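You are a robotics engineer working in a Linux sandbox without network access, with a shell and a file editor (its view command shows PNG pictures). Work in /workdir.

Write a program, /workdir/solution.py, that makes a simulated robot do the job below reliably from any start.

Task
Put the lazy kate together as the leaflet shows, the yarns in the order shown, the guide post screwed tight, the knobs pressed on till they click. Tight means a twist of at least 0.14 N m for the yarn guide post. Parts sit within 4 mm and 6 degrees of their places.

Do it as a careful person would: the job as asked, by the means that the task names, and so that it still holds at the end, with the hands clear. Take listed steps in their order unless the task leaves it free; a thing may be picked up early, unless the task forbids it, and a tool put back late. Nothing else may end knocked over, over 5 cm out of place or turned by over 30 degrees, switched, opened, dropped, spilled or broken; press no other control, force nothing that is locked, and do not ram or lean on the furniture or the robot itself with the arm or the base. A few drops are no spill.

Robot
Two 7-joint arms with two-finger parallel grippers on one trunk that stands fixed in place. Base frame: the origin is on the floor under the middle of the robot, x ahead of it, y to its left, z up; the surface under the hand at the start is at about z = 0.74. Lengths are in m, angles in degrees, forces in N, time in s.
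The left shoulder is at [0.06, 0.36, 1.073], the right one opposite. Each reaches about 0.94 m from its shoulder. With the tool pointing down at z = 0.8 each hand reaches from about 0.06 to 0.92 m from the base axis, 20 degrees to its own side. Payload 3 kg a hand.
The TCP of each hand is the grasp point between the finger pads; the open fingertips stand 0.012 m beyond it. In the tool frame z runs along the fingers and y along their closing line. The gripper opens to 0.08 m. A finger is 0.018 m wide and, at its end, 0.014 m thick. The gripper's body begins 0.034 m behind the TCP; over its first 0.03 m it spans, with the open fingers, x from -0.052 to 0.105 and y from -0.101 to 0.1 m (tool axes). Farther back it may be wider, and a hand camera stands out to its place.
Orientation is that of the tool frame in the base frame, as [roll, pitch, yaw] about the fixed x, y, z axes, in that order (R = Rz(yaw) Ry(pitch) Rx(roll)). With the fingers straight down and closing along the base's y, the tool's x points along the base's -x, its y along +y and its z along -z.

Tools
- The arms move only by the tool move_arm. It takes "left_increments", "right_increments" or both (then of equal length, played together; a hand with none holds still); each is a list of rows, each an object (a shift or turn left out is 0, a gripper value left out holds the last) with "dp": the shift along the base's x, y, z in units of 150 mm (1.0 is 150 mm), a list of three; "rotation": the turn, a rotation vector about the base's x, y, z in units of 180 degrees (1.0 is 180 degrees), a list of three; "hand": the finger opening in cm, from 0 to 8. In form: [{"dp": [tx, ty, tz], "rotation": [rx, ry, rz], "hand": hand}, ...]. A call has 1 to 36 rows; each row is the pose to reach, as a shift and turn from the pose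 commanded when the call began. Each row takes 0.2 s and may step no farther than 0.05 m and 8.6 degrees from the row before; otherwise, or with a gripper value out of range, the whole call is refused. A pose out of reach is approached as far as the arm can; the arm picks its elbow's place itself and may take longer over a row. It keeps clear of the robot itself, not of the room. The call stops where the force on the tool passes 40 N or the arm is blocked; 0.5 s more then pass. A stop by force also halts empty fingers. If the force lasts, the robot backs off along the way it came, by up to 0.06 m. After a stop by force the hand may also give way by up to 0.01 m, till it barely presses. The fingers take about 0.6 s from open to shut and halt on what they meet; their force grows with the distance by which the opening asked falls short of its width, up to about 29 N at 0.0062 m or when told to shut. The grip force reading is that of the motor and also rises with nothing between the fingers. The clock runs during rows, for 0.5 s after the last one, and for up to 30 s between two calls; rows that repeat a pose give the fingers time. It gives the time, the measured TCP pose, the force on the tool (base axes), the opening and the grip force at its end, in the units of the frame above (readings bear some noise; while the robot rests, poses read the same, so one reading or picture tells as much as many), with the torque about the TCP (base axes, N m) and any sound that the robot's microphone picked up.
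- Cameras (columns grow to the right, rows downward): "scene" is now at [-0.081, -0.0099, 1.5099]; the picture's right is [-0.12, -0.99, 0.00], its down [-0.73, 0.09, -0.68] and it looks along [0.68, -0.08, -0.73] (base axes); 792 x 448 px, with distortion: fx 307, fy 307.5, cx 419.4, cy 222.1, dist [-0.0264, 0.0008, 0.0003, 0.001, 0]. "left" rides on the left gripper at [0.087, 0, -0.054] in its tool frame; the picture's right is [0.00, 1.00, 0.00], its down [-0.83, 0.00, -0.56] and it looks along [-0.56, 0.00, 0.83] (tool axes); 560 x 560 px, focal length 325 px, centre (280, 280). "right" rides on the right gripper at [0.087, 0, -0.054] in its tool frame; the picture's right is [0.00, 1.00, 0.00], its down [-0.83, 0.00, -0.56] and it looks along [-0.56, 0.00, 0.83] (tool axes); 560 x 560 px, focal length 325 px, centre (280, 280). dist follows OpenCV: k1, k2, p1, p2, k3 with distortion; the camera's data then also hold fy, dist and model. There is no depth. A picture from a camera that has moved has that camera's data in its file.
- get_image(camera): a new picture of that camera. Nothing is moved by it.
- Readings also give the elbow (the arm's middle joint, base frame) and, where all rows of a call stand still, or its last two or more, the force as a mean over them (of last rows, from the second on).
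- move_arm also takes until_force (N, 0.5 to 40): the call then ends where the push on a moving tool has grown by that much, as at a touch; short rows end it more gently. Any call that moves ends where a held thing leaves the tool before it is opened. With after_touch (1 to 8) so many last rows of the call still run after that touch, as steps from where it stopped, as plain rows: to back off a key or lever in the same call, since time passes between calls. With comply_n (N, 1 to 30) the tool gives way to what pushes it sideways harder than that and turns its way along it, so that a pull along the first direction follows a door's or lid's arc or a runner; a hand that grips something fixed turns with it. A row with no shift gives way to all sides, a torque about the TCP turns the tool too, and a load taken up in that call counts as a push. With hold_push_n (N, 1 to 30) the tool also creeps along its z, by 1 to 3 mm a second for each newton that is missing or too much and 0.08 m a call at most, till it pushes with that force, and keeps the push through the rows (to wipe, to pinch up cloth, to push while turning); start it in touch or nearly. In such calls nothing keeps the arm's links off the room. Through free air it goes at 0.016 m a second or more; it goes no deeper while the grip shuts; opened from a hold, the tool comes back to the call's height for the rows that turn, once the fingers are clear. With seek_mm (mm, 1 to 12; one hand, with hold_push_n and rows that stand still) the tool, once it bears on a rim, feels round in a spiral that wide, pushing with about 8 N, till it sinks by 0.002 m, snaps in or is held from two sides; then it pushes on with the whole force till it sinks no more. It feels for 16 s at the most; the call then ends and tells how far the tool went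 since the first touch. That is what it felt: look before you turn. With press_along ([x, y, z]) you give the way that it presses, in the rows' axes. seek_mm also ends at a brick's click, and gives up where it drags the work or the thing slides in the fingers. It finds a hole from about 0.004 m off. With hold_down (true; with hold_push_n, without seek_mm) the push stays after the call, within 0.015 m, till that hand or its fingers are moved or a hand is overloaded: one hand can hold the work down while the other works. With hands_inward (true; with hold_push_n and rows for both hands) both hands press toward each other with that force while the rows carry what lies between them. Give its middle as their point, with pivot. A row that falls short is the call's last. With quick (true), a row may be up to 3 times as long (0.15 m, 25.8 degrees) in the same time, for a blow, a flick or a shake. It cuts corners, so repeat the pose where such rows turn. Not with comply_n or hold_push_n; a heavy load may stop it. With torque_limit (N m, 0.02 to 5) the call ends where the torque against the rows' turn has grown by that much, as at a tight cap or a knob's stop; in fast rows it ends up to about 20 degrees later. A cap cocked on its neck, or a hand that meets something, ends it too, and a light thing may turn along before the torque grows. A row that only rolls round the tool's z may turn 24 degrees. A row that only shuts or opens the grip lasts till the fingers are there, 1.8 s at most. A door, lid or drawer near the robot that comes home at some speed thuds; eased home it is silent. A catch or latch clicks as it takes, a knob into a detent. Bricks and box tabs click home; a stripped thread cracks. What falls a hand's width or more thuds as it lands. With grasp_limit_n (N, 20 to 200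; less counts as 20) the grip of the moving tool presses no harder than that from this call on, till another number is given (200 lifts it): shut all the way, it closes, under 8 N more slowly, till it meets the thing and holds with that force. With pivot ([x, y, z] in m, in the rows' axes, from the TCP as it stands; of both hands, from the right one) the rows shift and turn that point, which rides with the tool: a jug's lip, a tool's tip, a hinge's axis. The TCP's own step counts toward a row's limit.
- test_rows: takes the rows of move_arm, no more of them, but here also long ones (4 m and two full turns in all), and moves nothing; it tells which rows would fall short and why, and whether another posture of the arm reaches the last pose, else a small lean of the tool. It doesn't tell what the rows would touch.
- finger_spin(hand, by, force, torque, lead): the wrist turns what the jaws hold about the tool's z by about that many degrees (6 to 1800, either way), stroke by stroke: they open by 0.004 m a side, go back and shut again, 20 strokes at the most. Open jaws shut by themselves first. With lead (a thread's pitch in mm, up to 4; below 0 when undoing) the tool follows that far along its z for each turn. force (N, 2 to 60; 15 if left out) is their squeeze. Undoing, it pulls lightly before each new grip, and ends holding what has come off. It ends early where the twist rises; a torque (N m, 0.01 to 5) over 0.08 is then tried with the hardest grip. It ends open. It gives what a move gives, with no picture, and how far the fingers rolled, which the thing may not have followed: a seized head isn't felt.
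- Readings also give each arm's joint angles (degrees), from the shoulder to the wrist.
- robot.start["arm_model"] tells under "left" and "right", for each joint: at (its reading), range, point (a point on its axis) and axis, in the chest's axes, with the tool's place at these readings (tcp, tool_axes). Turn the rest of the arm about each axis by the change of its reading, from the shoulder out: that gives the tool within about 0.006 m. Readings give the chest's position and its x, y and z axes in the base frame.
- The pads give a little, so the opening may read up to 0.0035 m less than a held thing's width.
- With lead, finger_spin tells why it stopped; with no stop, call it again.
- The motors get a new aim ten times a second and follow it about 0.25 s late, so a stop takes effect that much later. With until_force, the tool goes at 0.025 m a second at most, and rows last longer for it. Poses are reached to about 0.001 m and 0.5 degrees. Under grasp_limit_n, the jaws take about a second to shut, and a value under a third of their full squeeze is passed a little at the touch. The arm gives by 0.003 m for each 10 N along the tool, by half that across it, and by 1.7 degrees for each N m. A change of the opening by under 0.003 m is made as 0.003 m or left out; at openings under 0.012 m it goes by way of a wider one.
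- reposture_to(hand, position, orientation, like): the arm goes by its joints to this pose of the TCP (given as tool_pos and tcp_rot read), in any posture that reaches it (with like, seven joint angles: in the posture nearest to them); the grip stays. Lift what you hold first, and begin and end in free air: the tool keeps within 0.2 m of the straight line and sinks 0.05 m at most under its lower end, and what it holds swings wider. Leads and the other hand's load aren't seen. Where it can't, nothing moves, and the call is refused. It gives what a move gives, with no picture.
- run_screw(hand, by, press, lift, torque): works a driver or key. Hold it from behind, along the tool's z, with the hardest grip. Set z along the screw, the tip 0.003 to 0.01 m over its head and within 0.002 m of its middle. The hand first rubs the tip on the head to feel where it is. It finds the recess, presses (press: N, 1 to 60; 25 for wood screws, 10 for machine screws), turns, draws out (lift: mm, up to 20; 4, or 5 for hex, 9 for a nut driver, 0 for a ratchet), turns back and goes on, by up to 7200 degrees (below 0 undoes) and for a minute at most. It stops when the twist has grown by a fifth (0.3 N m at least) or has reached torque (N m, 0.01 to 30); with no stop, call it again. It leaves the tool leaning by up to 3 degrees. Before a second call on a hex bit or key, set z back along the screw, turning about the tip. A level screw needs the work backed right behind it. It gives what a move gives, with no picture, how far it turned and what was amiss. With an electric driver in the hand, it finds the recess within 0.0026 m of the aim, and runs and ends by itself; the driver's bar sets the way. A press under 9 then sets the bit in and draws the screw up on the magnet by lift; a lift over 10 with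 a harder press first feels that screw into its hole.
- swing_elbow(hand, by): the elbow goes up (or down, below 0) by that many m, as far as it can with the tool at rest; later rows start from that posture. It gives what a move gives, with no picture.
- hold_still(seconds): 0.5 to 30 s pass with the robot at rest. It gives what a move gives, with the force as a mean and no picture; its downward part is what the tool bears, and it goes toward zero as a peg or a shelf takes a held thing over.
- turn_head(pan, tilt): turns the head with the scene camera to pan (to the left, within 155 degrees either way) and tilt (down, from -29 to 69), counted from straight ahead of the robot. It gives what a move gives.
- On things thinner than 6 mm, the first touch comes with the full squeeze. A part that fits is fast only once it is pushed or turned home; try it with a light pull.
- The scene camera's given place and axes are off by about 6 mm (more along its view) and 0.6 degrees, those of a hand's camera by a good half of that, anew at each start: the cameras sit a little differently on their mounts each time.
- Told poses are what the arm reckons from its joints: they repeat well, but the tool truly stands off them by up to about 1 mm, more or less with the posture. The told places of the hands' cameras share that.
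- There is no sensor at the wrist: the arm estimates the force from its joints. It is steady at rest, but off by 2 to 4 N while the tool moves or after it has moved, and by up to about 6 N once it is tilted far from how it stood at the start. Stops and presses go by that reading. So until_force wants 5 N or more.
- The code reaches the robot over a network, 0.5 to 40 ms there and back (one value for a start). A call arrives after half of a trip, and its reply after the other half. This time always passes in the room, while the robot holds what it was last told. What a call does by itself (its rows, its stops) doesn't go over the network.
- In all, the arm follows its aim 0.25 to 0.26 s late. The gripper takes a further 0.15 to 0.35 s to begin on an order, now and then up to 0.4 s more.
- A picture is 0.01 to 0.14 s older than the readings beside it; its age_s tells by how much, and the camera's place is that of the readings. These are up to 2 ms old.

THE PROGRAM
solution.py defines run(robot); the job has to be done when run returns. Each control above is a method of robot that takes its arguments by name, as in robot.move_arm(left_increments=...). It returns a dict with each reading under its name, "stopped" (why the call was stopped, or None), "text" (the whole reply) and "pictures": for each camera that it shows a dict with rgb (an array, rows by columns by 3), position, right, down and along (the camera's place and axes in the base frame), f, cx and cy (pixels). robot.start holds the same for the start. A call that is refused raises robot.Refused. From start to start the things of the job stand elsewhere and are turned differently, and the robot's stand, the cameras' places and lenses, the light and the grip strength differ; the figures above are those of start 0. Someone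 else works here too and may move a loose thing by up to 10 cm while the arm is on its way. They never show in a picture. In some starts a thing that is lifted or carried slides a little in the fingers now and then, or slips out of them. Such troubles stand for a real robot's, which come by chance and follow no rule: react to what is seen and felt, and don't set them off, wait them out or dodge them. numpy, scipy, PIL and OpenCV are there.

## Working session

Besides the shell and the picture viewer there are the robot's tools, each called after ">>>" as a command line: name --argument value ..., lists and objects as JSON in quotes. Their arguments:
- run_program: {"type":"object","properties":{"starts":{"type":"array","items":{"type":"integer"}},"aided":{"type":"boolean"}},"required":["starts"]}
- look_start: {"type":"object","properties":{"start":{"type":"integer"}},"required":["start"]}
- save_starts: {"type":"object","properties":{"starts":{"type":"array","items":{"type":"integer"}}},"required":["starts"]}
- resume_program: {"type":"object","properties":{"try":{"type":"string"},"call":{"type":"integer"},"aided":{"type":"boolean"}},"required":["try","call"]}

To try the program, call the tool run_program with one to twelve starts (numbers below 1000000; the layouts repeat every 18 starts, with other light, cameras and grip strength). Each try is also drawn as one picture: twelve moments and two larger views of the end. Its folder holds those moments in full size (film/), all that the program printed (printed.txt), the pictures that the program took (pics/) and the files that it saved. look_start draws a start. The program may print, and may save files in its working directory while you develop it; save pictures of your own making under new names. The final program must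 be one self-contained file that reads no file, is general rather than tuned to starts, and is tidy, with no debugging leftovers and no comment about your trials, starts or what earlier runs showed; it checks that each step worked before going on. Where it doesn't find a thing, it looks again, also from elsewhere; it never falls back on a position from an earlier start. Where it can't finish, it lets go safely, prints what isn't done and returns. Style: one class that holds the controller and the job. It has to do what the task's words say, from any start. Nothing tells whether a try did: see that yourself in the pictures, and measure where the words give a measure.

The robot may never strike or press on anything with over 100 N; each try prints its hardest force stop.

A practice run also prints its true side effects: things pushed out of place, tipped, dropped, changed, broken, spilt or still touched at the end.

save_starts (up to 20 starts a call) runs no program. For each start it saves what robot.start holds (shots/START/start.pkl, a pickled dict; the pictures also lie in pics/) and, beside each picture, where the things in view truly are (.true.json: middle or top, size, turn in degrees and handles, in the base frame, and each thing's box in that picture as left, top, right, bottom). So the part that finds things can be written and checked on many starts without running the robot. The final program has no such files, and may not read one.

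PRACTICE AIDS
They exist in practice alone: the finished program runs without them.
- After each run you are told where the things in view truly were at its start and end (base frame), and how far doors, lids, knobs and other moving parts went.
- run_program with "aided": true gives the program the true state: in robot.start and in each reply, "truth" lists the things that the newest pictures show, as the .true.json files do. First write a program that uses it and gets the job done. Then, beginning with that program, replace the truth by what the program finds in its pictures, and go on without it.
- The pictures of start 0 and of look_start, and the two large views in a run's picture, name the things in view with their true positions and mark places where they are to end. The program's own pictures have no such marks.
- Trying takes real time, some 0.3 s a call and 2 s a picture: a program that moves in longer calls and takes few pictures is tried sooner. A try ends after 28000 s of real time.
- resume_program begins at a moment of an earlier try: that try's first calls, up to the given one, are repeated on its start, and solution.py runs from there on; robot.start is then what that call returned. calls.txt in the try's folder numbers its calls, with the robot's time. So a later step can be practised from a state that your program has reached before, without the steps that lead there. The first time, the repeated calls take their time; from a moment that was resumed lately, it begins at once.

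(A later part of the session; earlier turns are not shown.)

```bash
cd /workdir && cat src/d_find.py
```

```text
# ---------------------------------------------------------------------------- finding things
def edge_maps(view):
    """Edge strength by direction, widened by a pixel; what is hidden counts as undecided."""
    if view.maps is None:
        pixels = np.dstack(np.meshgrid(*map(np.arange, view.free.shape[::-1])))
        view.maps = [cv2.dilate(edge_strength(view, pixels, np.float32([np.cos(a), np.sin(a)])),
                                np.ones((3, 3))) for a in np.arange(8) * np.pi / 8]
    return np.pad(np.where(view.free > 0, view.maps, 0.25), ((0, 0), (1, 1), (1, 1)),
                  constant_values=0.25)


def match(view, maps, points, tangents, places):
    """The mean edge strength of a model that is shifted to each of several nearby places."""
    normals = image_edges(view, places.mean(axis=0) + points, tangents)[1]
    direction = np.round(np.arctan2(normals[:, 1], normals[:, 0]) * 8 / np.pi).astype(int) % 8
    local = np.float32(to_local(view.camera, places))[:, None] + np.float32(points @ view.camera.R)
    scale = view.f / np.maximum(local[..., 2], 1e-4)
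    u, v = (np.clip(local[..., i] * scale + (view.centre[i] + 1.5), 0, maps.shape[2 - i] - 1)
            for i in (0, 1))
    return maps[direction, v.astype(int), u.astype(int)].mean(axis=1)


def search_grid(view, middle, half):
    """A level grid about a point that is fine enough for this picture, and its tiles."""
    cell = 2.3 * np.linalg.norm(view.camera.p - middle) / view.f
    grid = level_grid(middle, half, middle[2], cell)
    corners = product(range(0, grid.shape[0], 50), range(0, grid.shape[1], 50))
    return grid, cell, [np.s_[i:i + 50, j:j + 50] for i, j in corners]


def find_flat(view, edges, guess, half, yaws):
    """The pose of a flat model, shifted and turned from a guess, that suits the picture."""
    maps, (grid, _, tiles) = edge_maps(view), search_grid(view, guess.p, half)
    best = (-1.0, None)
    for yaw, rise, tile in product(yaws, (-5 * MM, 0.0, 5 * MM), tiles):
        axes, places = turn("z", yaw) @ guess.R, grid[tile].reshape(-1, 3) + rise * UP
        scores = match(view, maps, *(e @ axes.T for e in edges(15 * MM)), places)
        if scores.max() > best[0]:
            best = (scores.max(), pose(places[scores.argmax()], axes))
    return fit_flat([view], edges, best[1], 5 * MM)


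def fit_flat(views, edges, start, give):
    slack = (np.eye(3), [give, give, give, 0.05, 0.05, 2.0])
    return fit_edges(lambda eye, model=edges(4 * MM): model, start, views, slack)


def fit_bush(views, middle):
    slack = (np.eye(3), [2 * MM, 2 * MM, 0.2 * MM, 0.01, 0.01, 0.01])
    return fit_edges(lambda eye: circle(BUSH_RADIUS, 0.0, 48), pose(middle), views, slack,
                     (2.0, 1.5, 1.5))


def tone_at(view, points):
    """The colour at these points as log red/green and log green/blue, against the grey board."""
    logs = np.log(sample(view.rgb, project(view, points)) + 1.0)
    return logs[..., :2] - logs[..., 1:] - view.white


def likeness(view, shape, points):
    """From 0 to 1, how well the colours at these points suit a kind of part."""
    miss = (tone_at(view, points) - shape.tone) / [0.07, 0.04 + 0.16 * shape.tone[1]]
    return np.exp(-0.5 * (miss ** 2).sum(axis=-1))


def seen_skin(part, rings, view):
    points = to_world(part, facing(part.shape, rings, to_local(part, view.camera.p)))
    return points[in_sight(view, points)]


def read_yarns(view, leaflet):
    """The colours of the yarns in the leaflet's picture of the finished kate, or None."""
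    patch = level_grid((0, 0), (4 * MM, 3 * MM), 0.0, MM).reshape(-1, 3)
    points = to_world(leaflet, LEAFLET_YARNS[:, None] + patch)
    tones = np.median(tone_at(view, points), axis=1)
    distinct = min(np.linalg.norm(a - b) for a, b in combinations(tones, 2)) > 0.25
    return tones if distinct and in_sight(view, points).all() else None


def yarn_of(bobbin, views, yarns):
    """Which of the leaflet's yarns is on a bobbin; None if too little of it shows."""
    rings = [(24.4, h) for h in range(14, 66, 6)]
    tones = np.vstack([tone_at(view, seen_skin(bobbin, rings, view)) for view in views])
    if len(tones) < 8:
        return None
    return int(np.linalg.norm(yarns - np.median(tones, axis=0), axis=1).argmin())


def in_hole(scene, points):
    offsets = np.asarray(points)[..., None, :2] - scene.holes[:, :2]
    return np.linalg.norm(offsets, axis=-1).min(axis=-1) < 12 * MM


def scan(view, scene, shape, middle, half, most):
    """The poses at rest around a point in which a kind of part suits the picture best."""
    maps, (grid, cell, tiles) = edge_maps(view), search_grid(view, middle, half)
    grid[..., 2] = floor_under(scene.slabs, grid) - BUSH_DEPTH * (shape is SPINDLE) * in_hole(scene, grid)
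    scores = np.zeros((len(shape.rests),) + grid.shape[:2])
    for tile, (axis, score) in product(tiles, zip(shape.rests, scores)):
        axes, lift = turn_onto(UP, axis), drop_of(shape, axis)
        places = grid[tile] + lift * UP
        eye = (view.camera.p - places.mean(axis=(0, 1))) @ axes
        weight = in_sight(view, places).astype(float)
        if weight.any() and shape.skin:
            skin = facing(shape, shape.skin, eye) @ axes.T
            skin = skin[::len(skin) // 8 + 1]
            weight *= likeness(view, shape, places[:, :, None] + skin).sum(axis=2) / max(len(skin), 1)
        worth = weight > 0.25
        if worth.any():
            points, tangents = (e @ axes.T for e in outline(shape, eye, 4 * MM))
            keep = points[:, 2] > -lift - MM
            score[tile][worth] = (match(view, maps, points[keep], tangents[keep], places[worth])
                                  * weight[worth] ** 0.3)
    spots = peaks(scores.max(axis=0), 0.3, int(20 * MM / cell) | 1, most)
    axes = [shape.rests[scores[:, i, j].argmax()] for i, j in spots]
    return [pose(grid[spot] + drop_of(shape, axis) * UP, turn_onto(UP, axis))
            for spot, axis in zip(spots, axes)]


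def fit_part(shape, start, views, slack, **options):
    """Fit a part's outline, and judge the colour within it."""
    fit = fit_edges(lambda eye: outline(shape, eye), start, views, slack, **options)
    part = placed(shape, fit, score=fit.score, colour=1.0)
    if shape.skin:
        colours = np.concatenate([likeness(view, shape, seen_skin(part, shape.skin, view))
                                  for view in views])
        part.colour = colours.sum() / max(len(colours), 1)
    return part


def fit_eyelet(post, views):
    """The post's axes, turned about its own axis so that x lies in the plane of the eyelet."""
    slack = (post.R, [0.2 * MM, 0.2 * MM, 0.5 * MM, 0.2, 0.2, 10.0])
    fits = [fit_edges(eyelet_outline, pose(post.p, post.R @ turn("z", spin)), views, slack,
                      (4.0, 2.0, 1.5)) for spin in range(0, 180, 10)]
    x = max(fits, key=lambda fit: fit.score).R[:, 0]
    return post.R @ turn("z", heading(x @ post.R))


def on_leaflet(view, leaflet, point):
    """Whether a point would be hidden by the leaflet, so that what shows there is only printed."""
    eye, spot = to_local(leaflet, [view.camera.p, point])
    crossing = eye + (spot - eye) * eye[2] / (eye[2] - spot[2])
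    return spot[2] < 0 < eye[2] and (np.abs(crossing[:2]) < LEAFLET_HALF).all()


def floor_for(shape, guess, scene):
    """The height under which a part's edges are hidden: an upright spindle stands in a hole."""
    return floor_under(scene.slabs, guess.p) + MM if shape is SPINDLE and guess.R[2, 2] > 0.9 else 0.0


def share_in_sight(view, part):
    points = outline(part.shape, to_local(part, view.camera.p), 4 * MM)[0]
    return in_sight(view, to_world(part, points)).mean()


def spot_parts(view, scene, shape, middle, half, allowance):
    """The parts of a kind that one picture shows around a point, besides the known ones."""
    found = list(lying_spindles(view, scene, middle, half, allowance)) if shape is SPINDLE else []
    slack = (np.eye(3), [4 * MM, 4 * MM, 3 * MM, 8.0, 8.0, 8.0])
    for guess in scan(view, scene, shape, middle, half, 8):
        part = fit_part(shape, guess, [view], slack, reaches=(3.0, 2.0, 1.5),
                        floor=floor_for(shape, guess, scene))
        if (part.score > shape.sure - allowance and part.colour > 0.5 - allowance
                and share_in_sight(view, part) > 0.45 and not on_leaflet(view, scene.leaflet, part.p)
                and (shape is not SPINDLE or may_stand(view, scene, part, middle))):
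            found.append(part)
            mask_out(view, surface(part), 3)
    return [part for i, part in enumerate(found) if not any(
        np.linalg.norm(part.p - other.p) < shape.radius + 15 * MM
        for other in scene.parts + found[:i] if other.shape is shape)]


def may_stand(view, scene, spindle, middle):
    """Any two lines, or a hole seen from above, look like an upright spindle.

    So it has to show from the side, and to stand in a hole or where it is being looked for.
    """
    return (angle_between(spindle.R[:, 2], view.camera.p - spindle.p) > 15
            and (in_hole(scene, spindle.p) or np.linalg.norm((spindle.p - middle)[:2]) < 60 * MM))


def lying_spindles(view, scene, middle, half, allowance):
    """The spindles that lie around a point, each with the pixels of its ends.

    They show as bright streaks without colour. One end is taken to be on a floor, and the other
    one as level with it as suits the streak's length.
    """
    white = cv2.GaussianBlur(view.rgb.min(axis=2), (0, 0), 1.0)
    size = int(12 * MM * view.f / np.linalg.norm(view.camera.p - middle)) | 1
    ground = cv2.morphologyEx(white, cv2.MORPH_OPEN, np.ones((size, size)))
    bright = (ground < (0.72 + allowance) * white) & (view.free > 0)
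    _, labels, boxes, _ = cv2.connectedComponentsWithStats(bright.astype(np.uint8))
    levels = TABLE_Z + SPINDLE.radius + np.array([0, 8, 22, 37, 48, 60]) * MM
    for label in np.flatnonzero(boxes[1:, 2:4].max(axis=1) > 3 * size) + 1:
        pixels = np.argwhere(labels == label)[:, ::-1]
        axes = np.linalg.svd(pixels - pixels.mean(axis=0), full_matrices=False)[2]
        along, across = axes @ (pixels - pixels.mean(axis=0)).T
        tips = pixels.mean(axis=0) + np.outer([along.min(), along.max()], axes[0])
        spindles = []
        for heights in product(levels, levels) if across.std() < size / 4 else ():
            ends = on_level(view, tips, np.c_[list(heights)])
            line, place = ends[1] - ends[0], ends.mean(axis=0)
            length = np.linalg.norm(line) / SPINDLE.length
            gap = (ends[:, 2] - floor_under(scene.slabs, ends)).min() - SPINDLE.radius
            if (abs(gap) < 5 * MM and 0.65 - allowance < length < 1.15
                    and (np.abs(place - middle)[:2] < half).all()
                    and not on_leaflet(view, scene.leaflet, place)):
                spindles.append(placed(SPINDLE, pose(place, turn_onto(UP, line)), score=0.5,
                                       tips=tips, doubt=abs(length - 1) + 5 * abs(line[2])))
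        if spindles:
            yield min(spindles, key=lambda spindle: spindle.doubt)


def bore_is_up(knob, views):
    """Whether a knob's top has a dark spot in its middle; its outline is much the same either way."""
    def brightness(view, radii):
        points = knob.p + np.vstack([circle(r * MM, KNOB.length / 2, 12)[0] for r in radii])
        return sample(view.rgb, project(view, points)).sum(axis=1)

    return any(np.percentile(brightness(view, (0.5, 2, 3.5)), 25)
               < 0.7 * np.median(brightness(view, (7, 8))) for view in views)


def shoulder_lead(spindle, views):
    """How much more a spindle shows a step across it near its top than near its foot."""
    def step(view, end):
        grid = level_grid((0, 0), (3.5 * MM, 3.5 * MM), 0.0, MM).reshape(-1, 3)
        points = to_world(spindle, grid + UP * end * np.arange(47, 57)[:, None, None] * MM)
        across = np.cross(spindle.R[:, 2], unit(view.camera.p - spindle.p))
        return edge_strength(view, *image_edges(view, points, across)).mean(axis=1).max()

    return np.median([step(view, 1) - step(view, -1) for view in views])


def settled(part, views, scene):
    """A part fitted anew, standing or lying level on what is under it."""
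    shape, axis = part.shape, part.R[:, 2]
    axis = unit(axis * ([0, 0, 1] if abs(axis[2]) > 0.7 else [1, 1, 0]))
    height = floor_under(scene.slabs, part.p) + drop_of(shape, axis)
    slack = (np.eye(3), [4 * MM, 4 * MM, 0.3 * MM, 0.3, 0.3, 12.0])
    fit = fit_part(shape, pose([*part.p[:2], height], turn_onto(UP, axis)), views, slack)
    fit.merit = fit.score
    return fit


def refit_lying_spindle(part, views, scene):
    """A lying spindle's pose in close pictures, and how clearly they show which end is its top.

    It mirrors what it lies on, so its streak tells more than its outline does.
    """
    def frame_of(x):
        return pose(part.p + x[:3] * MM, turn_onto(UP, part.R @ [x[3], x[4], 100.0]))

    def misses(x):
        frame, errors = frame_of(x), [0.05 * x]
        for view, tips in streaks:
            a, b = project(view, to_world(frame, np.outer([-0.5, 0.5], SPINDLE.length * UP)))
            along = unit(b - a)
            errors += [(tips - a) @ [along[1], -along[0]], 0.2 * (tips - (a + b) / 2).mean(axis=0)]
        return np.concatenate(errors)

    streaks = [(view, found.tips) for view in views
               for found in lying_spindles(view, scene, part.p, (60 * MM, 60 * MM), 0.0)
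               if abs(found.R[:, 2] @ part.R[:, 2]) > 0.8]
    guess = frame_of(least_squares(misses, np.zeros(5), loss="soft_l1").x)
    slack = (guess.R, [1.5 * MM, 1.5 * MM, 5 * MM, 1.5, 1.5, 1.0])
    fits = [fit_part(SPINDLE, pose(to_world(guess, slide * MM * UP), guess.R @ turn("x", flip)), views, slack)
            for slide, flip in product((-8, -4, 0, 4, 8), (0, 180))]
    best = max(fits, key=lambda fit: fit.score)
    level = settled(best, views, scene)
    if np.linalg.norm(level.p - best.p) < 3 * MM and abs(best.R[2, 2]) < 0.05:
        best = level
    lead = shoulder_lead(best, views)
    best.R = best.R @ turn("x", 180 * (lead < 0))
    best.score += 0.1 if streaks else -0.1
    return best, abs(lead) * (len(streaks) > 1)


def guesses_for(part, view, scene):
    """Poses in which a part may truly lie that was seen from afar."""
    shape = part.shape
    guesses = [part] + scan(view, scene, shape, part.p, (25 * MM, 25 * MM), 2)
    if shape is KNOB or (shape.reversible and part.R[2, 2] > 0.5):
        return guesses + [pose(part.p, turn_onto(UP, rest)) for rest in shape.rests
                          if shape is KNOB or rest[2] > 0.5]
    if shape is SPINDLE and in_hole(scene, part.p):
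        foot = min(scene.holes, key=lambda hole: np.linalg.norm(hole - part.p)) - BUSH_DEPTH * UP
        return guesses + [pose(foot + lean * shape.length / 2, turn_onto(UP, lean))
                          for lean in leaning(2.5, 90) + leaning(5, 45)]
    return guesses + [pose(g.p, g.R @ turn("x", 180)) for g in guesses if g.R[2, 2] < 0.5]


def refit_part(part, views, scene):
    """The best pose of a part in close pictures, and by how much it beats quite other poses."""
    shape = part.shape
    if shape is SPINDLE and part.R[2, 2] < 0.9:
        return refit_lying_spindle(part, views, scene)
    slack = (np.eye(3), [6 * MM, 6 * MM, 5 * MM, 12.0, 12.0, 12.0])
    fits = [fit_part(shape, guess, views, slack, reaches=(8.0, 5.0, 3.0, 2.0, 1.5, 1.5),
                     floor=floor_for(shape, guess, scene))
            for guess in guesses_for(part, views[0], scene)]
    if shape is KNOB:
        bore_up = bore_is_up(max(fits, key=lambda fit: fit.score), views)
        fits = [fit for fit in fits if (fit.R[2, 2] < -0.5) == bore_up] or fits
    for fit in fits:        # away from a rim, a part that doesn't rest level is less likely
        on_rim = np.linalg.norm(surface(fit)[:, None] - scene.rims, axis=2).min() < 6 * MM
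        fit.merit = fit.score - (0.08 if on_rim else 0.18)
    if shape is not SPINDLE:
        fits += [settled(fit, views, scene) for fit in fits]
    best = max(fits, key=lambda fit: fit.merit)
    alike = (np.abs if shape.reversible else np.array)([fit.R[:, 2] @ best.R[:, 2] for fit in fits])
    if shape.reversible and best.R[2, 2] < 0:
        best.R = best.R @ turn("x", 180)
    return best, best.merit - max([-1.0] + [fit.merit for fit, a in zip(fits, alike) if a < 0.8])


def fit_held(held, views):
    """The pose of a part in the fingers, in the tool's frame.

    A hand's camera can't judge well how far off the part is. So of the poses that suit the
    pictures, the one is taken that asks for the least change; a slide downward asks for little.
    """
    views = [Record(**{**vars(view), "camera": relative(view.tool, view.camera)}) for view in views]
    shape, pinch = held.shape, to_local(held, held.p * [0, 1, 0])
    axes = turn("y", -slant_of(held))
    swivels = () if shape is KNOB else (0, -8, 8, -18, 18)      # a knob looks alike either way

    def edges(eye):
        return moved(outline(shape, eye + pinch), -pinch)

    def fit(slide, swivel, give, swivel_give):
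        start = pose(to_world(held, pinch + slide * MM * UP), turn("y", swivel) @ held.R)
        slack = (axes, [0.25 * MM * give, 0.8 * MM, 0.6 * MM * give, 1.5, swivel_give, 1.5])
        return fit_edges(edges, start, views, slack, (3.0 + give, 4.0, 2.5, 1.5, 1.5))

    def merit(fit):
        shift = (to_local(held, fit.p) - pinch) / MM
        return (fit.score - 0.02 * np.hypot(shift[0], shift[1]) - 0.03 * max(shift[2], -0.2 * shift[2])
                - 0.02 * angle_between(fit.R[:, 2], held.R[:, 2]))

    slides = (3, 0, -3, -6, -10, -14, -18, -22)
    fits = [fit(0, 0, 1, 0.4)] + [fit(slide, 0, 5, 0.4) for slide in slides]
    fits += [fit(slide, swivel, 5, 2.0) for slide, swivel in product(slides, swivels)]
    best = max(fits, key=merit)
    part = placed(shape, compose(best, pose(-pinch)), held.yarn, score=best.score)
    if shape is POST:
        part.R = fit_eyelet(part, views)
    return part


def fit_tip(views, base, seat):
    """The top of a seat's spindle, which may lean a little in its bush."""
    foot = pose(to_world(base, BUSHES[seat.index] - BUSH_DEPTH * UP))
    middle = UP * SPINDLE.length / 2
    floor = to_world(base, seat.middle)[2] - seat.shape.length / 2 - 5 * MM
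    slack = (np.eye(3), [0.7 * MM, 0.7 * MM, 0.7 * MM, 1.5, 1.5, 0.01])

    def edges(eye):
        spindle = moved(outline(SPINDLE, eye - middle), middle)
        if seat.shape is not KNOB:
            return spindle
        bobbin = UP * (BUSH_DEPTH + PAD.length + BOBBIN.length / 2)
        return joined([spindle, moved(outline(BOBBIN, eye - bobbin), bobbin)])

    fits = [fit_edges(edges, pose(foot.p, turn_onto(UP, axis)), views, slack, prior=foot,
                      reaches=(3.0, 2.0, 1.5, 1.5), floor=floor - 8 * MM * (seat.shape is KNOB))
            for axis in [UP] + leaning(1.3, 60)]
    best = max(fits, key=lambda fit: fit.score)
    return to_world(best, 2 * middle), best.score
```

```bash
cd /workdir && cat src/e_plan.py
```

```text
# ---------------------------------------------------------------------------- reach and room
DOWN = np.diag([-1.0, 1.0, -1.0])
LENS = np.array([0.087, 0.0, -0.054])
SIGHT = unit(np.array([-0.56, 0.0, 0.83]))
FULL_STRETCH = 0.705
WIDE_OPEN = 80 * MM
FINGERTIP = 12 * MM


def attitude(yaw, tilt, roll=0.0):
    """The tool's axes; with all angles 0 it points down, and a tilt above 0 raises its camera."""
    return turn("z", yaw) @ turn("y", tilt) @ turn("x", roll) @ DOWN


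def easy_yaw(hand, point):
    """The tool's yaw at a point for which the last joint is in the middle of its range."""
    return heading(point - hand.shoulder) - 45.0 * hand.side


def angles_of(hand, tool):
    """Yaw, tilt and roll of the tool, with the yaw counted the way the wrist can turn."""
    axes, easy = tool.R @ DOWN, easy_yaw(hand, tool.p)
    return np.array([easy + (heading(axes[:, 0]) - easy + 180.0) % 360.0 - 180.0,
                     -np.degrees(np.arcsin(axes[2, 0])), heading(axes[2, :0:-1])])


def to_wrist(hand, tool):
    """The line from the shoulder to the wrist."""
    z = tool.R[:, 2]
    flange = tool.p - 0.207 * z - hand.shoulder
    return flange - 0.088 * unit(flange - (flange @ z) * z)


def stretch(hand, tool):
    return np.linalg.norm(to_wrist(hand, tool))


def elbow_lean(hand):
    """How far the elbow has swung away from its highest place."""
    line = to_wrist(hand, hand.tool)
    return angle_between(np.cross(line, hand.elbow - hand.shoulder), np.cross(line, UP))


def strain(hand, tool):
    """How awkward a pose is for the arm; infinite beyond its range."""
    twist = abs(angles_of(hand, tool)[0] - easy_yaw(hand, tool.p))
    reach = stretch(hand, tool)
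    if twist > 157.0 or reach > FULL_STRETCH:
        return np.inf
    backward = tool.R[:, 2] @ unit((hand.shoulder - tool.p) * [1, 1, 0])
    return (twist / 140.0) ** 4 + max(reach - 0.66, 0.0) / 0.035 + 5.0 * max(backward - 0.4, 0.0)


def effort(hand, tool):
    """How far a pose is from where the hand is now."""
    swing = np.abs(angles_of(hand, tool) - angles_of(hand, hand.tool)).sum()
    return np.linalg.norm(tool.p - hand.tool.p) + swing / 300.0


def within_reach(hand, tool):
    """A pose, drawn toward the shoulder if it is too far for the arm."""
    excess = max(stretch(hand, tool) - FULL_STRETCH, 0.0)
    return shifted(tool, 1.05 * excess * unit((hand.shoulder - tool.p) * [1, 1, 0]))


def sweep(hand, start, goal, step=10 * MM):
    """Closely spaced tool poses that lead from start to goal."""
    a, b = angles_of(hand, start), angles_of(hand, goal)
    count = int(max(np.linalg.norm(goal.p - start.p) / step, np.abs(b - a).sum() / 3.9)) + 1
    return [within_reach(hand, pose(start.p + (goal.p - start.p) * t, attitude(*(a + (b - a) * t))))
            for t in np.arange(1, count + 1) / count]


def path_through(hand, waypoints, step):
    """The poses for the rows of a move, with a pause at each waypoint so that no corner is cut."""
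    path = [hand.tool]
    for goal in waypoints:
        poses = sweep(hand, path[-1], goal, min(step, 10 * MM))
        for this, following in zip(poses, poses[1:]):
            if (np.linalg.norm(following.p - path[-1].p) > step
                    or np.linalg.norm(turn_between(path[-1], following)) > 8.0):
                path.append(this)
        path += [poses[-1]] * 2
    return path[1:]


def rows_for(hand, path):
    return [{"dp": ((tool.p - hand.tool.p) / 0.15).tolist(),
             "rotation": (turn_between(hand.tool, tool) / 180.0).tolist()} for tool in path]


def stacked(groups):
    return np.vstack([np.zeros((0, 3))] + [points.reshape(-1, 3) for points in groups])


def make_scene(base, board, leaflet, parts):
    """What a hand must keep clear of: level tops with their rims, and points on all else."""
    slabs, holes, points = [], [], [surface(part) for part in parts]
    if base:
        slabs.append((base, BASE_HALF))
        holes.append(to_world(base, np.vstack([BUSHES, STUD])))
    if board:
        slabs += [(board, BOARD_HALF), (compose(board, pose(RACK_SLOTS[1])), RACK_HALF)]
        holes.append(to_world(board, RACK_SLOTS))
    if leaflet:
        points.append(to_world(leaflet, level_grid((0, 0), LEAFLET_HALF + 5 * MM, 0, 10 * MM)))
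    rims = [to_world(frame, rectangle(half, 4 * MM)[0]) for frame, half in slabs]
    return Record(base=base, board=board, leaflet=leaflet, parts=parts, slabs=slabs,
                  rims=stacked(rims), holes=stacked(holes), points=stacked(points))


def without(scene, part, *others):
    """The scene without one part, and with some others."""
    parts = [p for p in scene.parts if p is not part] + list(others)
    return make_scene(scene.base, scene.board, scene.leaflet, parts)


def room(scene, tool, gap, held=None):
    """The space left between the hand, with what it holds, and the things; -1 if it is too low."""
    boxes = hand_boxes(gap)
    margins = np.array([1, 1, 1, 1, 2.5, 3, 3, 3, 3, 5, 10]) * MM

    def space(points):
        local = to_local(tool, points)
        local = local[(np.abs(local[:, :2]) < 0.15).all(axis=1), None]
        outside = np.maximum(boxes[:, 0] - local, local - boxes[:, 1]).max(axis=2) - margins
        return outside.min(initial=40 * MM)

    corners = to_world(tool, box_corners(boxes))
    heights = corners[..., 2] - floor_under(scene.slabs, corners) - margins[:, None]
    if heights.min() < 0 or space(scene.rims) < 0:
        return -1.0
    if held is None:
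        return space(scene.points)
    part, shape = compose(tool, held), held.shape
    if part.p[2] - drop_of(shape, part.R[:, 2]) < floor_under(scene.slabs, part.p) + 5 * MM:
        return -1.0
    local = to_local(part, np.vstack([scene.points, scene.rims]))
    outside = np.maximum(np.hypot(local[:, 0], local[:, 1]) - shape.radius,
                         np.abs(local[:, 2]) - shape.length / 2)
    return min(space(scene.points), outside.min())


def crowding(space):
    """The cost of having so little space; infinite if there is none."""
    return np.inf if space < 0 else 2.0 * np.exp(-space / (4 * MM))


def route(scene, hand, goal, gap):
    """Waypoints of the lowest clear way to a pose, or None."""
    ends = [room(scene, tool, gap, hand.held) for tool in (hand.tool, goal)]
    near_end, midway = min(0.7 * min(ends), 8 * MM), (24 if hand.held else 12) * MM
    lowest = max(hand.tool.p[2], goal.p[2])
    for height in [None] + list(np.arange(lowest, 1.16, 0.02)):
        over = [within_reach(hand, pose([*tool.p[:2], height], tool.R))
                for tool in (hand.tool, goal) if height]
        waypoints = over + [goal]
        poses = (p for a, b in zip([hand.tool] + over, waypoints) for p in sweep(hand, a, b))
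        if all(room(scene, p, gap, hand.held) >= (
                near_end if min(np.linalg.norm((p.p - e.p)[:2]) for e in (hand.tool, goal)) < 0.03
                else max(near_end, midway * (min(ends) > 0))) for p in poses):
            return [w for w, before in zip(waypoints, [hand.tool] + over)
                    if w is goal or abs(w.p - before.p).max() > MM or not np.allclose(w.R, before.R)]
    return None


def by_cost(plans):
    return sorted((plan for plan in plans if np.isfinite(plan.cost)), key=lambda plan: plan.cost)


def best_first(plans, further_cost, batch=25):
    """Yield the usable ones of some ranked plans, roughly from the cheapest on.

    further_cost completes a plan. That is slow, so it is done batch by batch.
    """
    def usable():
        for plan in plans:
            plan.cost += further_cost(plan)
            if np.isfinite(plan.cost):
                yield plan

    source = usable()
    while chosen := by_cost(islice(source, batch)):
        yield from chosen


# ---------------------------------------------------------------------------- plans
# A plan is a record with a cost and the tool poses to go through.
def aimed(target, yaw, tilt, distance):
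    """The tool pose whose camera looks at a point from so far away."""
    axes = attitude(yaw, tilt)
    return pose(target - axes @ (distance * SIGHT + LENS), axes)


def overview_plans(hand, target, yaw, tilt, distance):
    """A look from higher up than anything on the board, and looks from near there."""
    for more_yaw, farther in product((0, 15, -15), (0.0, 0.06)):
        tool = aimed(target, yaw + more_yaw, tilt, distance + farther)
        sight = tool.R @ SIGHT
        tool = shifted(tool, sight * max(TABLE_Z + 0.17 - tool.p[2], 0.0) / sight[2])
        yield Record(poses=[within_reach(hand, tool)])


def look_plans(scene, hand, target, radius, earlier):
    """Poses that give a clear, close look at a thing from another side than the earlier views."""
    def further_cost(plan):
        tool = plan.poses[0]
        line = to_world(tool, LENS) - target
        offsets = np.vstack([scene.points, scene.rims[scene.rims[:, 2] > target[2] + 8 * MM]]) - target
        along = offsets @ unit(line)
        aside = np.linalg.norm(offsets - np.outer(along, unit(line)), axis=1)
        blocking = (along > 0) & (along < np.linalg.norm(line)) & (aside < radius)
        blocking &= np.hypot(offsets[:, 0], offsets[:, 1]) > radius + 5 * MM
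        space = min(room(scene, shifted(tool, -drop * UP), WIDE_OPEN) for drop in (0.0, 12 * MM))
        return crowding(space - 8 * MM) + min(blocking.sum() / 6, 3.0)

    plans = []
    for yaw, tilt, far in product(range(-135, 136, 15), (-20, -8, 4, 16, 30), (1, 1.3, 1.7, 2.2)):
        tool = aimed(target, easy_yaw(hand, target) + yaw, tilt, far * (0.13 + 1.5 * radius))
        apart = min([angle_between(tool.R @ SIGHT, view.camera.R[:, 2]) for view in earlier] + [45])
        cost = 1.5 * (far - 1) + (45 - apart) / 10 + abs(tilt - 4) / 40
        plans.append(Record(cost=cost + strain(hand, tool) + effort(hand, tool), poses=[tool]))
    return best_first(by_cost(plans), further_cost)


def slant_of(held):
    """The tool's tilt at which a held part is upright."""
    return np.degrees(np.arctan2(held.R[0, 2], -held.R[2, 2]))


def holding(held, place, yaw, lean=0.0):
    """The tool pose that has a held part standing on a point, leaning so far from upright."""
    axis = turn("y", -np.sign(slant_of(held)) * lean) @ UP
    axes = turn("z", yaw) @ turn_onto(DOWN @ held.R[:, 2], axis) @ DOWN
    return pose(place + UP * drop_of(held.shape, axis) - axes @ held.p, axes)


def opening_for(shape):
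    return shape.width + 14 * MM


def clear_above(tool, top):
    """A pose raised so that the fingertips are well above some height."""
    return shifted(tool, UP * max(top + FINGERTIP + 15 * MM - tool.p[2], 20 * MM))


def insert_plans(scene, hand, held, seat):
    """Ways to see a seat from both sides of the held part, and then to lower the part into it."""
    shape, mouth = held.shape, to_world(scene.base, seat.mouth)

    def further_cost(plan):
        over = holding(held, mouth, plan.yaw)
        for plan.depth in np.arange(seat.travel, seat.entry, -2 * MM):
            home = shifted(over, -plan.depth * UP)
            space = room(scene, home, opening_for(shape))
            if space > 0 or not (shape is PAD or shape is SPINDLE):
                break
        aside = over.R[:, 1] * (shape.radius + 20 * MM)
        for rise in np.arange(20 * MM, 0.14 if space > 0 else 0.0, 15 * MM):
            looks = [within_reach(hand, shifted(over, rise * UP + s * aside)) for s in (1, -1)]
            if min(room(scene, p, shape.width, held) for p in sweep(hand, *looks)) > 8 * MM:
                plan.poses = looks + [over, home]
                cost = 0.0 if shape is PAD else crowding(space) + 100.0 * (seat.travel - plan.depth)
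                return cost + strain(hand, home) + 10.0 * rise
        return np.inf

    plans = []
    in_line = heading(scene.base.R[:, 1]) - heading(holding(held, mouth, 0.0).R @ held.R[:, 0])
    in_line += THREAD_OVERRUN if shape is POST else 0.0
    for turned in range(0, 360, 15) if abs(slant_of(held)) <= shape.slant else ():
        tool = holding(held, mouth, in_line + turned)
        eyelet_askew = abs(np.sin(np.radians(turned))) if shape is POST else 0.0
        plans.append(Record(cost=strain(hand, tool) + effort(hand, tool) + 8.0 * eyelet_askew,
                            yaw=in_line + turned))
    return best_first(by_cost(plans), further_cost, 8)


def free_spots(scene, shape):
    """Level places where a part could be stood for a moment."""
    spots = []
    for frame, half in scene.slabs:
        reach = np.maximum(half - 20 * MM, 0.0)
        lines = [np.linspace(-r, r, 1 + int(np.ceil(r / (17 * MM)))) for r in reach]
        grid = to_world(frame, [(x, y, 0.0) for x, y in product(*lines)])
        things = np.vstack([scene.points, scene.rims[scene.rims[:, 2] > frame.p[2] + 10 * MM]])
        for spot in grid[floor_under(scene.slabs, grid) < frame.p[2] + MM]:
            if (np.linalg.norm((things - spot)[:, :2], axis=1).min() > shape.radius + 22 * MM
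                    and np.linalg.norm(scene.holes - spot, axis=1).min() > shape.radius + 12 * MM):
                spots.append(spot)
    return spots


def rest_plans(scene, hand, held, spots, goal):
    """Ways to set a part down, on its foot or else on its side, on the way to a goal."""
    shape = held.shape
    leans = {POST.name: (0, 90), SPINDLE.name: (90,), PAD.name: (0,), BOBBIN.name: (0, 90),
             KNOB.name: (0, 8, 16, 85, 92)}[shape.name]

    def further_cost(plan):
        tool = shifted(plan.tool, plan.spot)
        plan.poses = [shifted(tool, 25 * MM * UP), tool]
        cost = strain(hand, tool)
        return cost + crowding(room(scene, tool, opening_for(shape))) if cost < np.inf else cost

    plans = []
    for lean, yaw in product(leans, range(0, 360, 15)):
        tool = holding(held, 2.5 * MM * UP, yaw, lean)
        lowest = to_world(tool, box_corners(hand_boxes(0.0)))[..., 2].min()
        axis = UP if lean < 45 else unit(tool.R @ held.R[:, 2] * [1, 1, 0])
        rest = pose(UP * drop_of(shape, axis), turn_onto(UP, axis))
        for spot in spots:
            if spot[2] + lowest > TABLE_Z and tool.R[2, 2] < -0.2:
                way = np.linalg.norm(spot - hand.tool.p) + 2.0 * np.linalg.norm(spot - goal)
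                plans.append(Record(cost=lean / 16 + 3.0 * way, spot=spot, yaw=yaw, lean=lean,
                                    tool=tool, after=placed(shape, shifted(rest, spot), held.yarn)))
    return best_first(by_cost(plans), further_cost, 100)


def grasp_plans(scene, hand, part, slants):
    """Ways to take a part with the fingers at these angles to its axis."""
    shape, gap = part.shape, opening_for(part.shape)
    top, thin = surface(part)[:, 2].max(), shape is SPINDLE and part.R[2, 2] < 0.5

    def further_cost(plan):
        for shallower in np.arange(0.0, (11.1 if thin else 6.1) * MM, MM):
            tool = shifted(plan.tool, -shallower * plan.tool.R[:, 2])
            space = room(scene, tool, gap)
            if space > 0:
                plan.poses = [clear_above(tool, top), tool]
                plan.held = placed(shape, relative(tool, plan.frame), part.yarn)
                if min(room(scene, p, gap) for p in sweep(hand, tool, plan.poses[0])) > 0:
                    return shallower / (4 * MM) + crowding(space)
            elif -1 < space < -6 * MM:
                break
        return np.inf

    plans = []
    ends = (1, -1) if shape.reversible and part.R[2, 2] < 0.5 else (1,)
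    lower = np.array([0, 15, 45, 65, -15, -25] if thin else [0]) * MM
    for end, slant, spin in product(ends, slants, range(0, 360, 15)):
        axis = end * part.R[:, 2]
        frame = pose(part.p, turn_onto(UP, axis))
        axes = frame.R @ attitude(heading(axis) + spin, slant)
        tilt = angle_between(axes[:, 2], -UP)
        along = shape.grip[1] + (shape.grip[0] - shape.grip[1]) * np.cos(np.radians(slant))
        for down in lower if tilt < 50 and abs(axes[2, 1]) < 0.3 else ():
            tool = pose(part.p + axis * (along - down - shape.length / 2), axes)
            cost = abs(slant) / 15 + (tilt / 35) ** 2 + 4.0 * abs(axes[2, 1]) + 30.0 * abs(down)
            plans.append(Record(cost=cost + strain(hand, tool) + effort(hand, tool), tool=tool,
                                frame=frame, grip=(slant, down)))
    return best_first(by_cost(plans), further_cost)


def followed_by(grasps, next_plans):
    """Those grasps after which there is a way to go on."""
    onward = {}

    def further_cost(plan):
        if plan.grip not in onward:
            onward[plan.grip] = min([p.cost for p in islice(next_plans(plan.held), 1)] + [np.inf])
        return onward[plan.grip]

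    return best_first(grasps, further_cost)


def direct_plans(scene, hand, part, seat):
    """Grasps from which this hand can put a part straight into its seat."""
    slants = [s for s in (0, 10, -10, 18, -18, 24, -24, 30, -30, 46, -46, 62, 66, 75, 82)
              if abs(s) <= part.shape.slant]
    others = without(scene, part)
    return followed_by(grasp_plans(scene, hand, part, slants),
                       lambda held: insert_plans(others, hand, held, seat))


def staging_plans(scene, hands, hand, held, seat):
    """Ways to set a part down so that it is better placed for being taken again."""
    def onward(plan, taker):
        later = without(scene, None, plan.after)
        if plan.lean < 45 or held.shape is SPINDLE:
            return direct_plans(later, taker, plan.after, seat)
        return grasp_plans(later, taker, plan.after, (62, 65))

    verdicts = {}
    goal = to_world(scene.base, seat.middle)
    for plan in rest_plans(scene, hand, held, free_spots(scene, held.shape), goal):
        key = (*plan.spot, plan.yaw if plan.lean > 45 else None)
        if key not in verdicts:
            verdicts[key] = any(any(onward(plan, taker)) for taker in hands)
        if verdicts[key]:
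            yield plan


def aside_plans(scene, hand, held, blocked):
    """Ways to set a part down on the board, well away from a point where it was in the way."""
    spots = [spot for spot in free_spots(scene, held.shape)
             if spot[2] < scene.board.p[2] + MM and np.linalg.norm(spot - blocked) > 0.17]
    return rest_plans(scene, hand, held, spots, hand.tool.p)


def indirect_plans(scene, hand, part, set_down_plans):
    """Grasps from which this hand can set a part down again."""
    slants = [0, 10, -10, 20, -20, 30, -30, -44, 62, 65, 72, 90, -90, 152, 156, -134]
    others = without(scene, part)
    return followed_by(grasp_plans(scene, hand, part, slants),
                       lambda held: set_down_plans(others, hand, held))
```

```bash
cd /workdir && sed -n 1,330p src/f_job.py
```

```text
# ---------------------------------------------------------------------------- the job
TRAVEL_STEP, CARRY_STEP, GENTLE_STEP, FEELING_STEP = 40 * MM, 25 * MM, 6 * MM, 2.5 * MM
CALIBRATION_LOOKS = [(0, -20, 0.22), (-70, 0, 0.2), (-70, 25, 0.24), (0, 20, 0.2), (70, 25, 0.24),
                     (70, 0, 0.2)]
# Looks over the table, as (x, y) from the board's middle, yaw and tilt, for the left hand's half.
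FIRST_LOOKS = [(0.06, 0.08, 0, 20), (0.06, 0.30, 0, 20)]
FURTHER_LOOKS = [(0.08, 0.30, -80, 15), (0.08, 0.12, 80, 15), (-0.18, 0.30, 0, 25),
                 (-0.18, 0.05, 0, 25), (0.22, 0.34, 0, 5)]


class KateAssembler:
    """Takes the robot through the leaflet's steps, and keeps track of where everything is.

    A step that goes wrong raises RuntimeError. It is then tried again from what is found.
    """

    def __init__(self, robot):
        self.robot = robot
        self.troubles = (RuntimeError, robot.Refused)
        self.hands = [Record(name=name, side=side, shoulder=np.array([0.06, 0.36 * side, 1.073]),
                             mount=np.zeros(6), white=None, held=None, parked=False)
                      for name, side in (("right", -1), ("left", 1))]
        self.base = self.board = self.leaflet = self.yarns = None
        self.loose = []         # the parts that lie about
        self.entered = None     # the seat into which a part has been put but not yet been seen
        self.done = []          # the seats whose part is fast and was seen to sit right
        self.lost_near = []     # where parts have gone missing
        self.illusions = []     # what looked like parts from afar, but not from close by
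        self.allowance = 0.0    # how much worse than usual a part may look, once one isn't found
        self.misses = 0         # how often the part in the hand has failed to go in
        self.blocked = None     # the point that the part in the hand is being moved away from
        self.fastened = False   # whether the last part was felt to be tight or heard to click
        self.take_readings(robot.start)

    # ------------------------------------------------------------------------ the robot
    def take_readings(self, reply):
        for hand in self.hands:
            if f"{hand.name}_tool_pos" in reply:
                angles = reply[f"{hand.name}_tcp_rot"]
                hand.tool = pose(reply[f"{hand.name}_tool_pos"],
                                 Rotation.from_euler("xyz", angles, degrees=True).as_matrix())
                hand.gap = reply[f"{hand.name}_finger_gap"]
                hand.force = np.array(reply[f"{hand.name}_ft_force"])
                hand.elbow = np.array(reply[f"{hand.name}_elbow"])
                hand.joints = reply[f"{hand.name}_joint angles"]

    def call(self, control, **arguments):
        reply = getattr(self.robot, control)(**arguments)
        self.take_readings(reply)
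        if hand := self.holder():
            if hand.gap < hand.held.shape.width - 6 * MM:
                self.lose_part(hand)
        if "snap" in reply["text"] or "click" in reply["text"]:
            self.fastened = True
        return reply

    def play(self, hand, rows, **options):
        return self.call("move_arm", **{f"{hand.name}_increments": rows}, **options)

    def move(self, hand, waypoints, step, gap=None, **options):
        """Move through some poses; tell why the move was stopped, if it was."""
        hand.parked = False
        path = path_through(hand, waypoints, step)
        for first in range(0, len(path), 20):
            rows = rows_for(hand, path[first:first + 20])
            if gap is not None and abs(gap - hand.gap) > 3 * MM:
                rows[0]["hand"] = 100.0 * gap
            if stopped := self.play(hand, rows, **options)["stopped"]:
                return stopped
        return None

    def go(self, hand, waypoints, step, gap=None):
        """Move through free air."""
        stopped = self.move(hand, waypoints, step, gap)
        if stopped or np.linalg.norm(hand.tool.p - waypoints[-1].p) > 10 * MM:
            raise RuntimeError(f"the {hand.name} arm didn't get there: {stopped}")

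    def lower(self, hand, waypoints, step, force):
        """Go down through some poses, and stop at what is touched twice at the same height."""
        touched_at = np.inf
        while self.move(hand, waypoints, step, until_force=force):
            height = hand.tool.p[2]
            if height < waypoints[-1].p[2] + 4 * MM or height > touched_at - MM:
                return
            touched_at = height
            waypoints = [w for w in waypoints if w.p[2] < height]
            self.move(hand, [shifted(hand.tool, 3 * MM * UP)], GENTLE_STEP)

    def grip(self, hand, gap):
        self.play(hand, [{"hand": 100.0 * gap}])

    def reachable(self, hand, waypoints):
        path = path_through(hand, waypoints, 1.0)
        some = [path[i] for i in np.unique(np.linspace(0, len(path) - 1, 36).round().astype(int))]
        reply = self.robot.test_rows(**{f"{hand.name}_increments": rows_for(hand, some)})
        return not any("would fall short" in key for key in reply)

    def set_out(self, hand, plans, gap=None):
        """Go to the first pose of the best plan that the arm can carry out, and give that plan."""
        for other in self.hands:
            if other is not hand:
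                self.park(other)
        return self.travel(hand, plans, gap)

    def travel(self, hand, plans, gap):
        self.ease_arm(hand)
        scene = self.scene()
        for plan in islice(plans, 25):
            waypoints = route(scene, hand, plan.poses[0], max(gap or 0.0, hand.gap))
            if waypoints and self.reachable(hand, waypoints + plan.poses[1:]):
                self.go(hand, waypoints, CARRY_STEP if hand.held else TRAVEL_STEP, gap)
                return plan
        raise RuntimeError(f"the {hand.name} hand finds no clear way")

    def ease_arm(self, hand):
        """Bring an arm whose shoulder has wound up, or whose elbow has sunk, to its usual posture."""
        if max(abs(hand.joints[0]), abs(hand.joints[2])) > (150 if hand.held else 115):
            self.move(hand, [within_reach(hand, pose([*hand.tool.p[:2], 1.08], hand.tool.R))], CARRY_STEP)
            self.call("reposture_to", hand=hand.name, position=[0.5, 0.36 * hand.side, 1.08],
                      orientation=[180.0, 0.0, 180.0], like=[0, -15, 0, 140, 0, 50, 0])
        elif elbow_lean(hand) > 35 and hand.tool.R[2, 2] < -0.8:
            self.call("swing_elbow", hand=hand.name, by=0.3)

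    def park(self, hand):
        if not hand.parked:
            places = [pose([0.40, 0.46 * hand.side, z], attitude(yaw, 0))
                      for z, yaw in product((1.05, 1.0), (0, -40 * hand.side))]
            self.travel(hand, (Record(poses=[place]) for place in places), None)
            hand.parked = True

    def look(self, hand):
        """A picture from a hand's camera, with the hand's own parts marked as hidden."""
        view = make_view(self.call("get_image", camera=hand.name)["pictures"][hand.name], hand.mount)
        view.tool = hand.tool
        if hand.white is not None:
            view.white = hand.white
        for corners in box_corners(hand_boxes(hand.gap)[:5]):
            mask_out(view, to_world(hand.tool, corners))
        return view

    def overview(self, hand, target, yaw, tilt, distance=0.40):
        self.set_out(hand, overview_plans(hand, target, yaw, tilt, distance),
                     None if hand.held else WIDE_OPEN)
        return self.look(hand)

    def close_look(self, hand, target, radius, earlier):
        self.set_out(hand, look_plans(self.scene(), hand, target, radius, earlier), WIDE_OPEN)
        return self.look(hand)

    # ------------------------------------------------------------------------ what is where
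    def holder(self):
        return next((hand for hand in self.hands if hand.held), None)

    def nearer_hand(self, point):
        """The hand at work, unless the point is far off for it and the other hand is nearer."""
        return min(self.hands, key=lambda hand: 0.1 * hand.parked
                   + max(np.linalg.norm((point - hand.shoulder)[:2]), 0.62))

    def filled(self):
        return self.done + ([self.entered] if self.entered and not self.holder() else [])

    def seated(self, base):
        return [placed(seat.shape, compose(base, pose(seat.middle))) for seat in self.filled()]

    def scene(self):
        return make_scene(self.base, self.board, self.leaflet, self.loose + self.seated(self.base))

    def missing(self, shape):
        known = self.loose + self.filled() + [hand.held for hand in self.hands if hand.held]
        return sum(thing.shape is shape for thing in known) < shape.count

    def forget(self, part):
        self.loose = [other for other in self.loose if other is not part]

    def lose_part(self, hand):
        """Let go of whatever the fingers have shut on instead of their part."""
        name = hand.held.shape.name
        self.lost_near.append(hand.tool.p)
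        self.let_go(hand, hand.tool.p[2])
        raise RuntimeError(f"the {name} has slipped out of the fingers")

    def fit_base(self, hand, views, guess, give):
        """Fit the base to what the parts leave to be seen of it."""
        parts = self.loose + self.seated(guess)
        held = [[placed(hand.held.shape, compose(view.tool, hand.held))] if hand.held else []
                for view in views]
        return fit_flat([hiding(view, parts + more) for view, more in zip(views, held)],
                        base_edges, guess, give)

    def find_base(self, hand):
        """Look for the base from above, first where it was last seen."""
        guess = self.base or pose([0.62, -0.05, TABLE_Z + BOARD_HEIGHT + BASE_HEIGHT])
        for aside, yaw in ((0.0, 0), (0.15, 0), (-0.15, 0), (0.0, -50 * hand.side)):
            middle = shifted(guess, np.array([0.0, aside, 0.0]))
            view = self.overview(hand, middle.p, yaw, 15)
            base = find_flat(view, base_edges, middle, (0.18, 0.22), range(-36, 37, 3))
            base = self.fit_base(hand, [view], base, 3 * MM)
            if base.score > 0.45:
                self.base = base
                return
        raise RuntimeError("the base isn't found")

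    def calibrate(self, hand):
        """Find how a hand's camera truly sits, from looks at the bushes from several sides."""
        middle = to_world(self.base, BUSHES[1])
        views, pixels = [], []
        for yaw, tilt, distance in CALIBRATION_LOOKS:
            view = self.overview(hand, middle, heading(middle - hand.shoulder) + yaw, tilt, distance)
            base = find_flat(view, base_edges, self.base, (25 * MM, 25 * MM), range(-3, 4))
            bushes = [fit_bush([view], bush) for bush in to_world(base, BUSHES)]
            if min(bush.score for bush in bushes) > 0.35:
                views.append(view)
                pixels.append(project(view, [bush.p for bush in bushes]))
        if len(views) >= len(CALIBRATION_LOOKS) - 1:
            mount, base, error = calibrate(views, pixels, self.base)
            if error < 0.8:
                hand.mount, self.base = mount, base
                return
        self.find_base(hand)
        raise RuntimeError(f"the {hand.name} camera's pictures of the base don't agree")

    def find_board(self, hand):
        guess = pose(self.base.p - BASE_HEIGHT * UP)
        for yaw in (0, 40, -40):
            view = self.overview(hand, guess.p + [0.08, 0.0, 0.0], yaw, 20, 0.45)
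            board = find_flat(view, board_edges, guess, (0.14, 0.14), range(-6, 7))
            if board.score > 0.45:
                self.board = pose([*board.p[:2], guess.p[2]], board.R)
                return view
        raise RuntimeError("the board isn't found")

    def balance_white(self, hand, view):
        """Take the colour of the grey board as this camera's white."""
        points = to_world(self.board, level_grid((0, 0), BOARD_HALF, 0.0, 5 * MM)).reshape(-1, 3)
        bare = floor_under(self.scene().slabs, points) < self.board.p[2] + MM
        hand.white = np.median(tone_at(view, points[bare & in_sight(view, points)]), axis=0)
        view.white = hand.white

    def read_leaflet(self, hand):
        middle = to_world(self.board, [0.27, 0.0, 0.0]) * [1, 1, 0]
        middle[2] = TABLE_Z + LEAFLET_HALF[0] * np.sin(np.radians(LEAFLET_SLOPE)) + 4 * MM
        guess = pose(middle, self.board.R @ turn("y", -LEAFLET_SLOPE))
        for aside in (0.0, -0.12, 0.12):
            view = self.overview(hand, middle + [0.0, aside, 0.0], 0, -20)
            leaflet = find_flat(view, leaflet_edges, guess, (0.1, 0.2), range(-12, 13, 2))
            if leaflet.score > 0.42 and (yarns := read_yarns(view, leaflet)) is not None:
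                self.leaflet, self.yarns = leaflet, yarns
                return
        raise RuntimeError("the leaflet can't be read")

    def add_parts(self, hand, target, yaw, tilt, distance=0.40):
        """Look at a stretch of the table for the kinds of part that are missing."""
        view = self.overview(hand, target, yaw, tilt, distance)
        if hand.white is None:
            self.balance_white(hand, view)
        view = hiding(view, self.scene().parts)
        middle = np.r_[target[:2], TABLE_Z]
        for shape in filter(self.missing, (BOBBIN, KNOB, PAD, SPINDLE, POST)):
            for part in spot_parts(view, self.scene(), shape, middle, (0.7 * distance,) * 2,
                                   self.allowance):
                if not any(other.shape is shape and np.linalg.norm(other.p - part.p) < 20 * MM
                           and part.score < other.score + 0.1 for other in self.illusions):
                    self.loose.append(part)

    def sweep_table(self, hand, looks):
        for x, y, yaw, tilt in looks:
            if any(self.missing(seat.shape) for seat in SEATS):
                self.add_parts(hand, to_world(self.board, [x, y * hand.side, 0.0]),
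                               yaw * hand.side, tilt)

    def search(self, rounds=(FIRST_LOOKS, FURTHER_LOOKS)):
        """Look for missing parts where they were last, and then all over the table."""
        while self.lost_near:
            target = np.r_[self.lost_near.pop()[:2], self.board.p[2]]
            hand = self.nearer_hand(target)
            for yaw in (0, 70, -70):
                if any(self.missing(seat.shape) for seat in SEATS):
                    self.add_parts(hand, target, heading(target - hand.shoulder) + yaw, 18, 0.32)
        for looks in rounds:
            for hand in sorted(self.hands, key=lambda hand: hand.parked):
                self.sweep_table(hand, looks)

    def inspect(self, hand, part):
        """Measure a loose part from close by; give it anew."""
        shape = part.shape
        radius = 30 * MM if shape is SPINDLE and part.R[2, 2] < 0.9 else shape.radius
        views = [self.close_look(hand, part.p, radius, [])]
        while len(views) < 4:
            views.append(self.close_look(hand, part.p, radius, views))
            best, lead = refit_part(part, views, self.scene())
            if lead > 0.08 or best.score < 0.2:
                break
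        self.forget(part)
        if best.score < 0.3 or best.colour < 0.35:
            self.lost_near.append(part.p)
            self.illusions.append(part)
            raise RuntimeError(f"the {shape.name} isn't where it was seen")
        if shape is not SPINDLE and best.R[2, 2] > np.cos(np.radians(6 if shape is KNOB else 4)):
            best.R = np.eye(3)
        if shape is BOBBIN:
            best.yarn = yarn_of(best, views, self.yarns)
        self.loose.append(best)
        return best

    def follow_base(self, hand, views):
        """Refit the base to some pictures; look for it anew if it has been moved."""
        base = self.fit_base(hand, views, self.base, 1.5 * MM)
        if base.score < 0.38 or np.linalg.norm(base.p - self.base.p) > 4 * MM:
            self.find_base(hand)
            raise RuntimeError("the base wasn't where it had been")
        self.base = base

    # ------------------------------------------------------------------------ taking parts
    def plans_for(self, hand, part, seat):
        """Grasps for a part: straight for its seat if that can be, else by way of a set-down."""
        scene = self.scene()
        if self.blocked is not None:
            yield from indirect_plans(scene, hand, part, self.set_down_plans(seat))
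        elif any(any(direct_plans(scene, other, part, seat)) for other in self.hands):
            yield from direct_plans(scene, hand, part, seat)
        else:
            yield from indirect_plans(scene, hand, part, self.set_down_plans(seat))

    def set_down_plans(self, seat):
        if self.blocked is not None:
            return lambda scene, hand, held: aside_plans(scene, hand, held, self.blocked)
        return lambda scene, hand, held: staging_plans(scene, self.hands, hand, held, seat)
```

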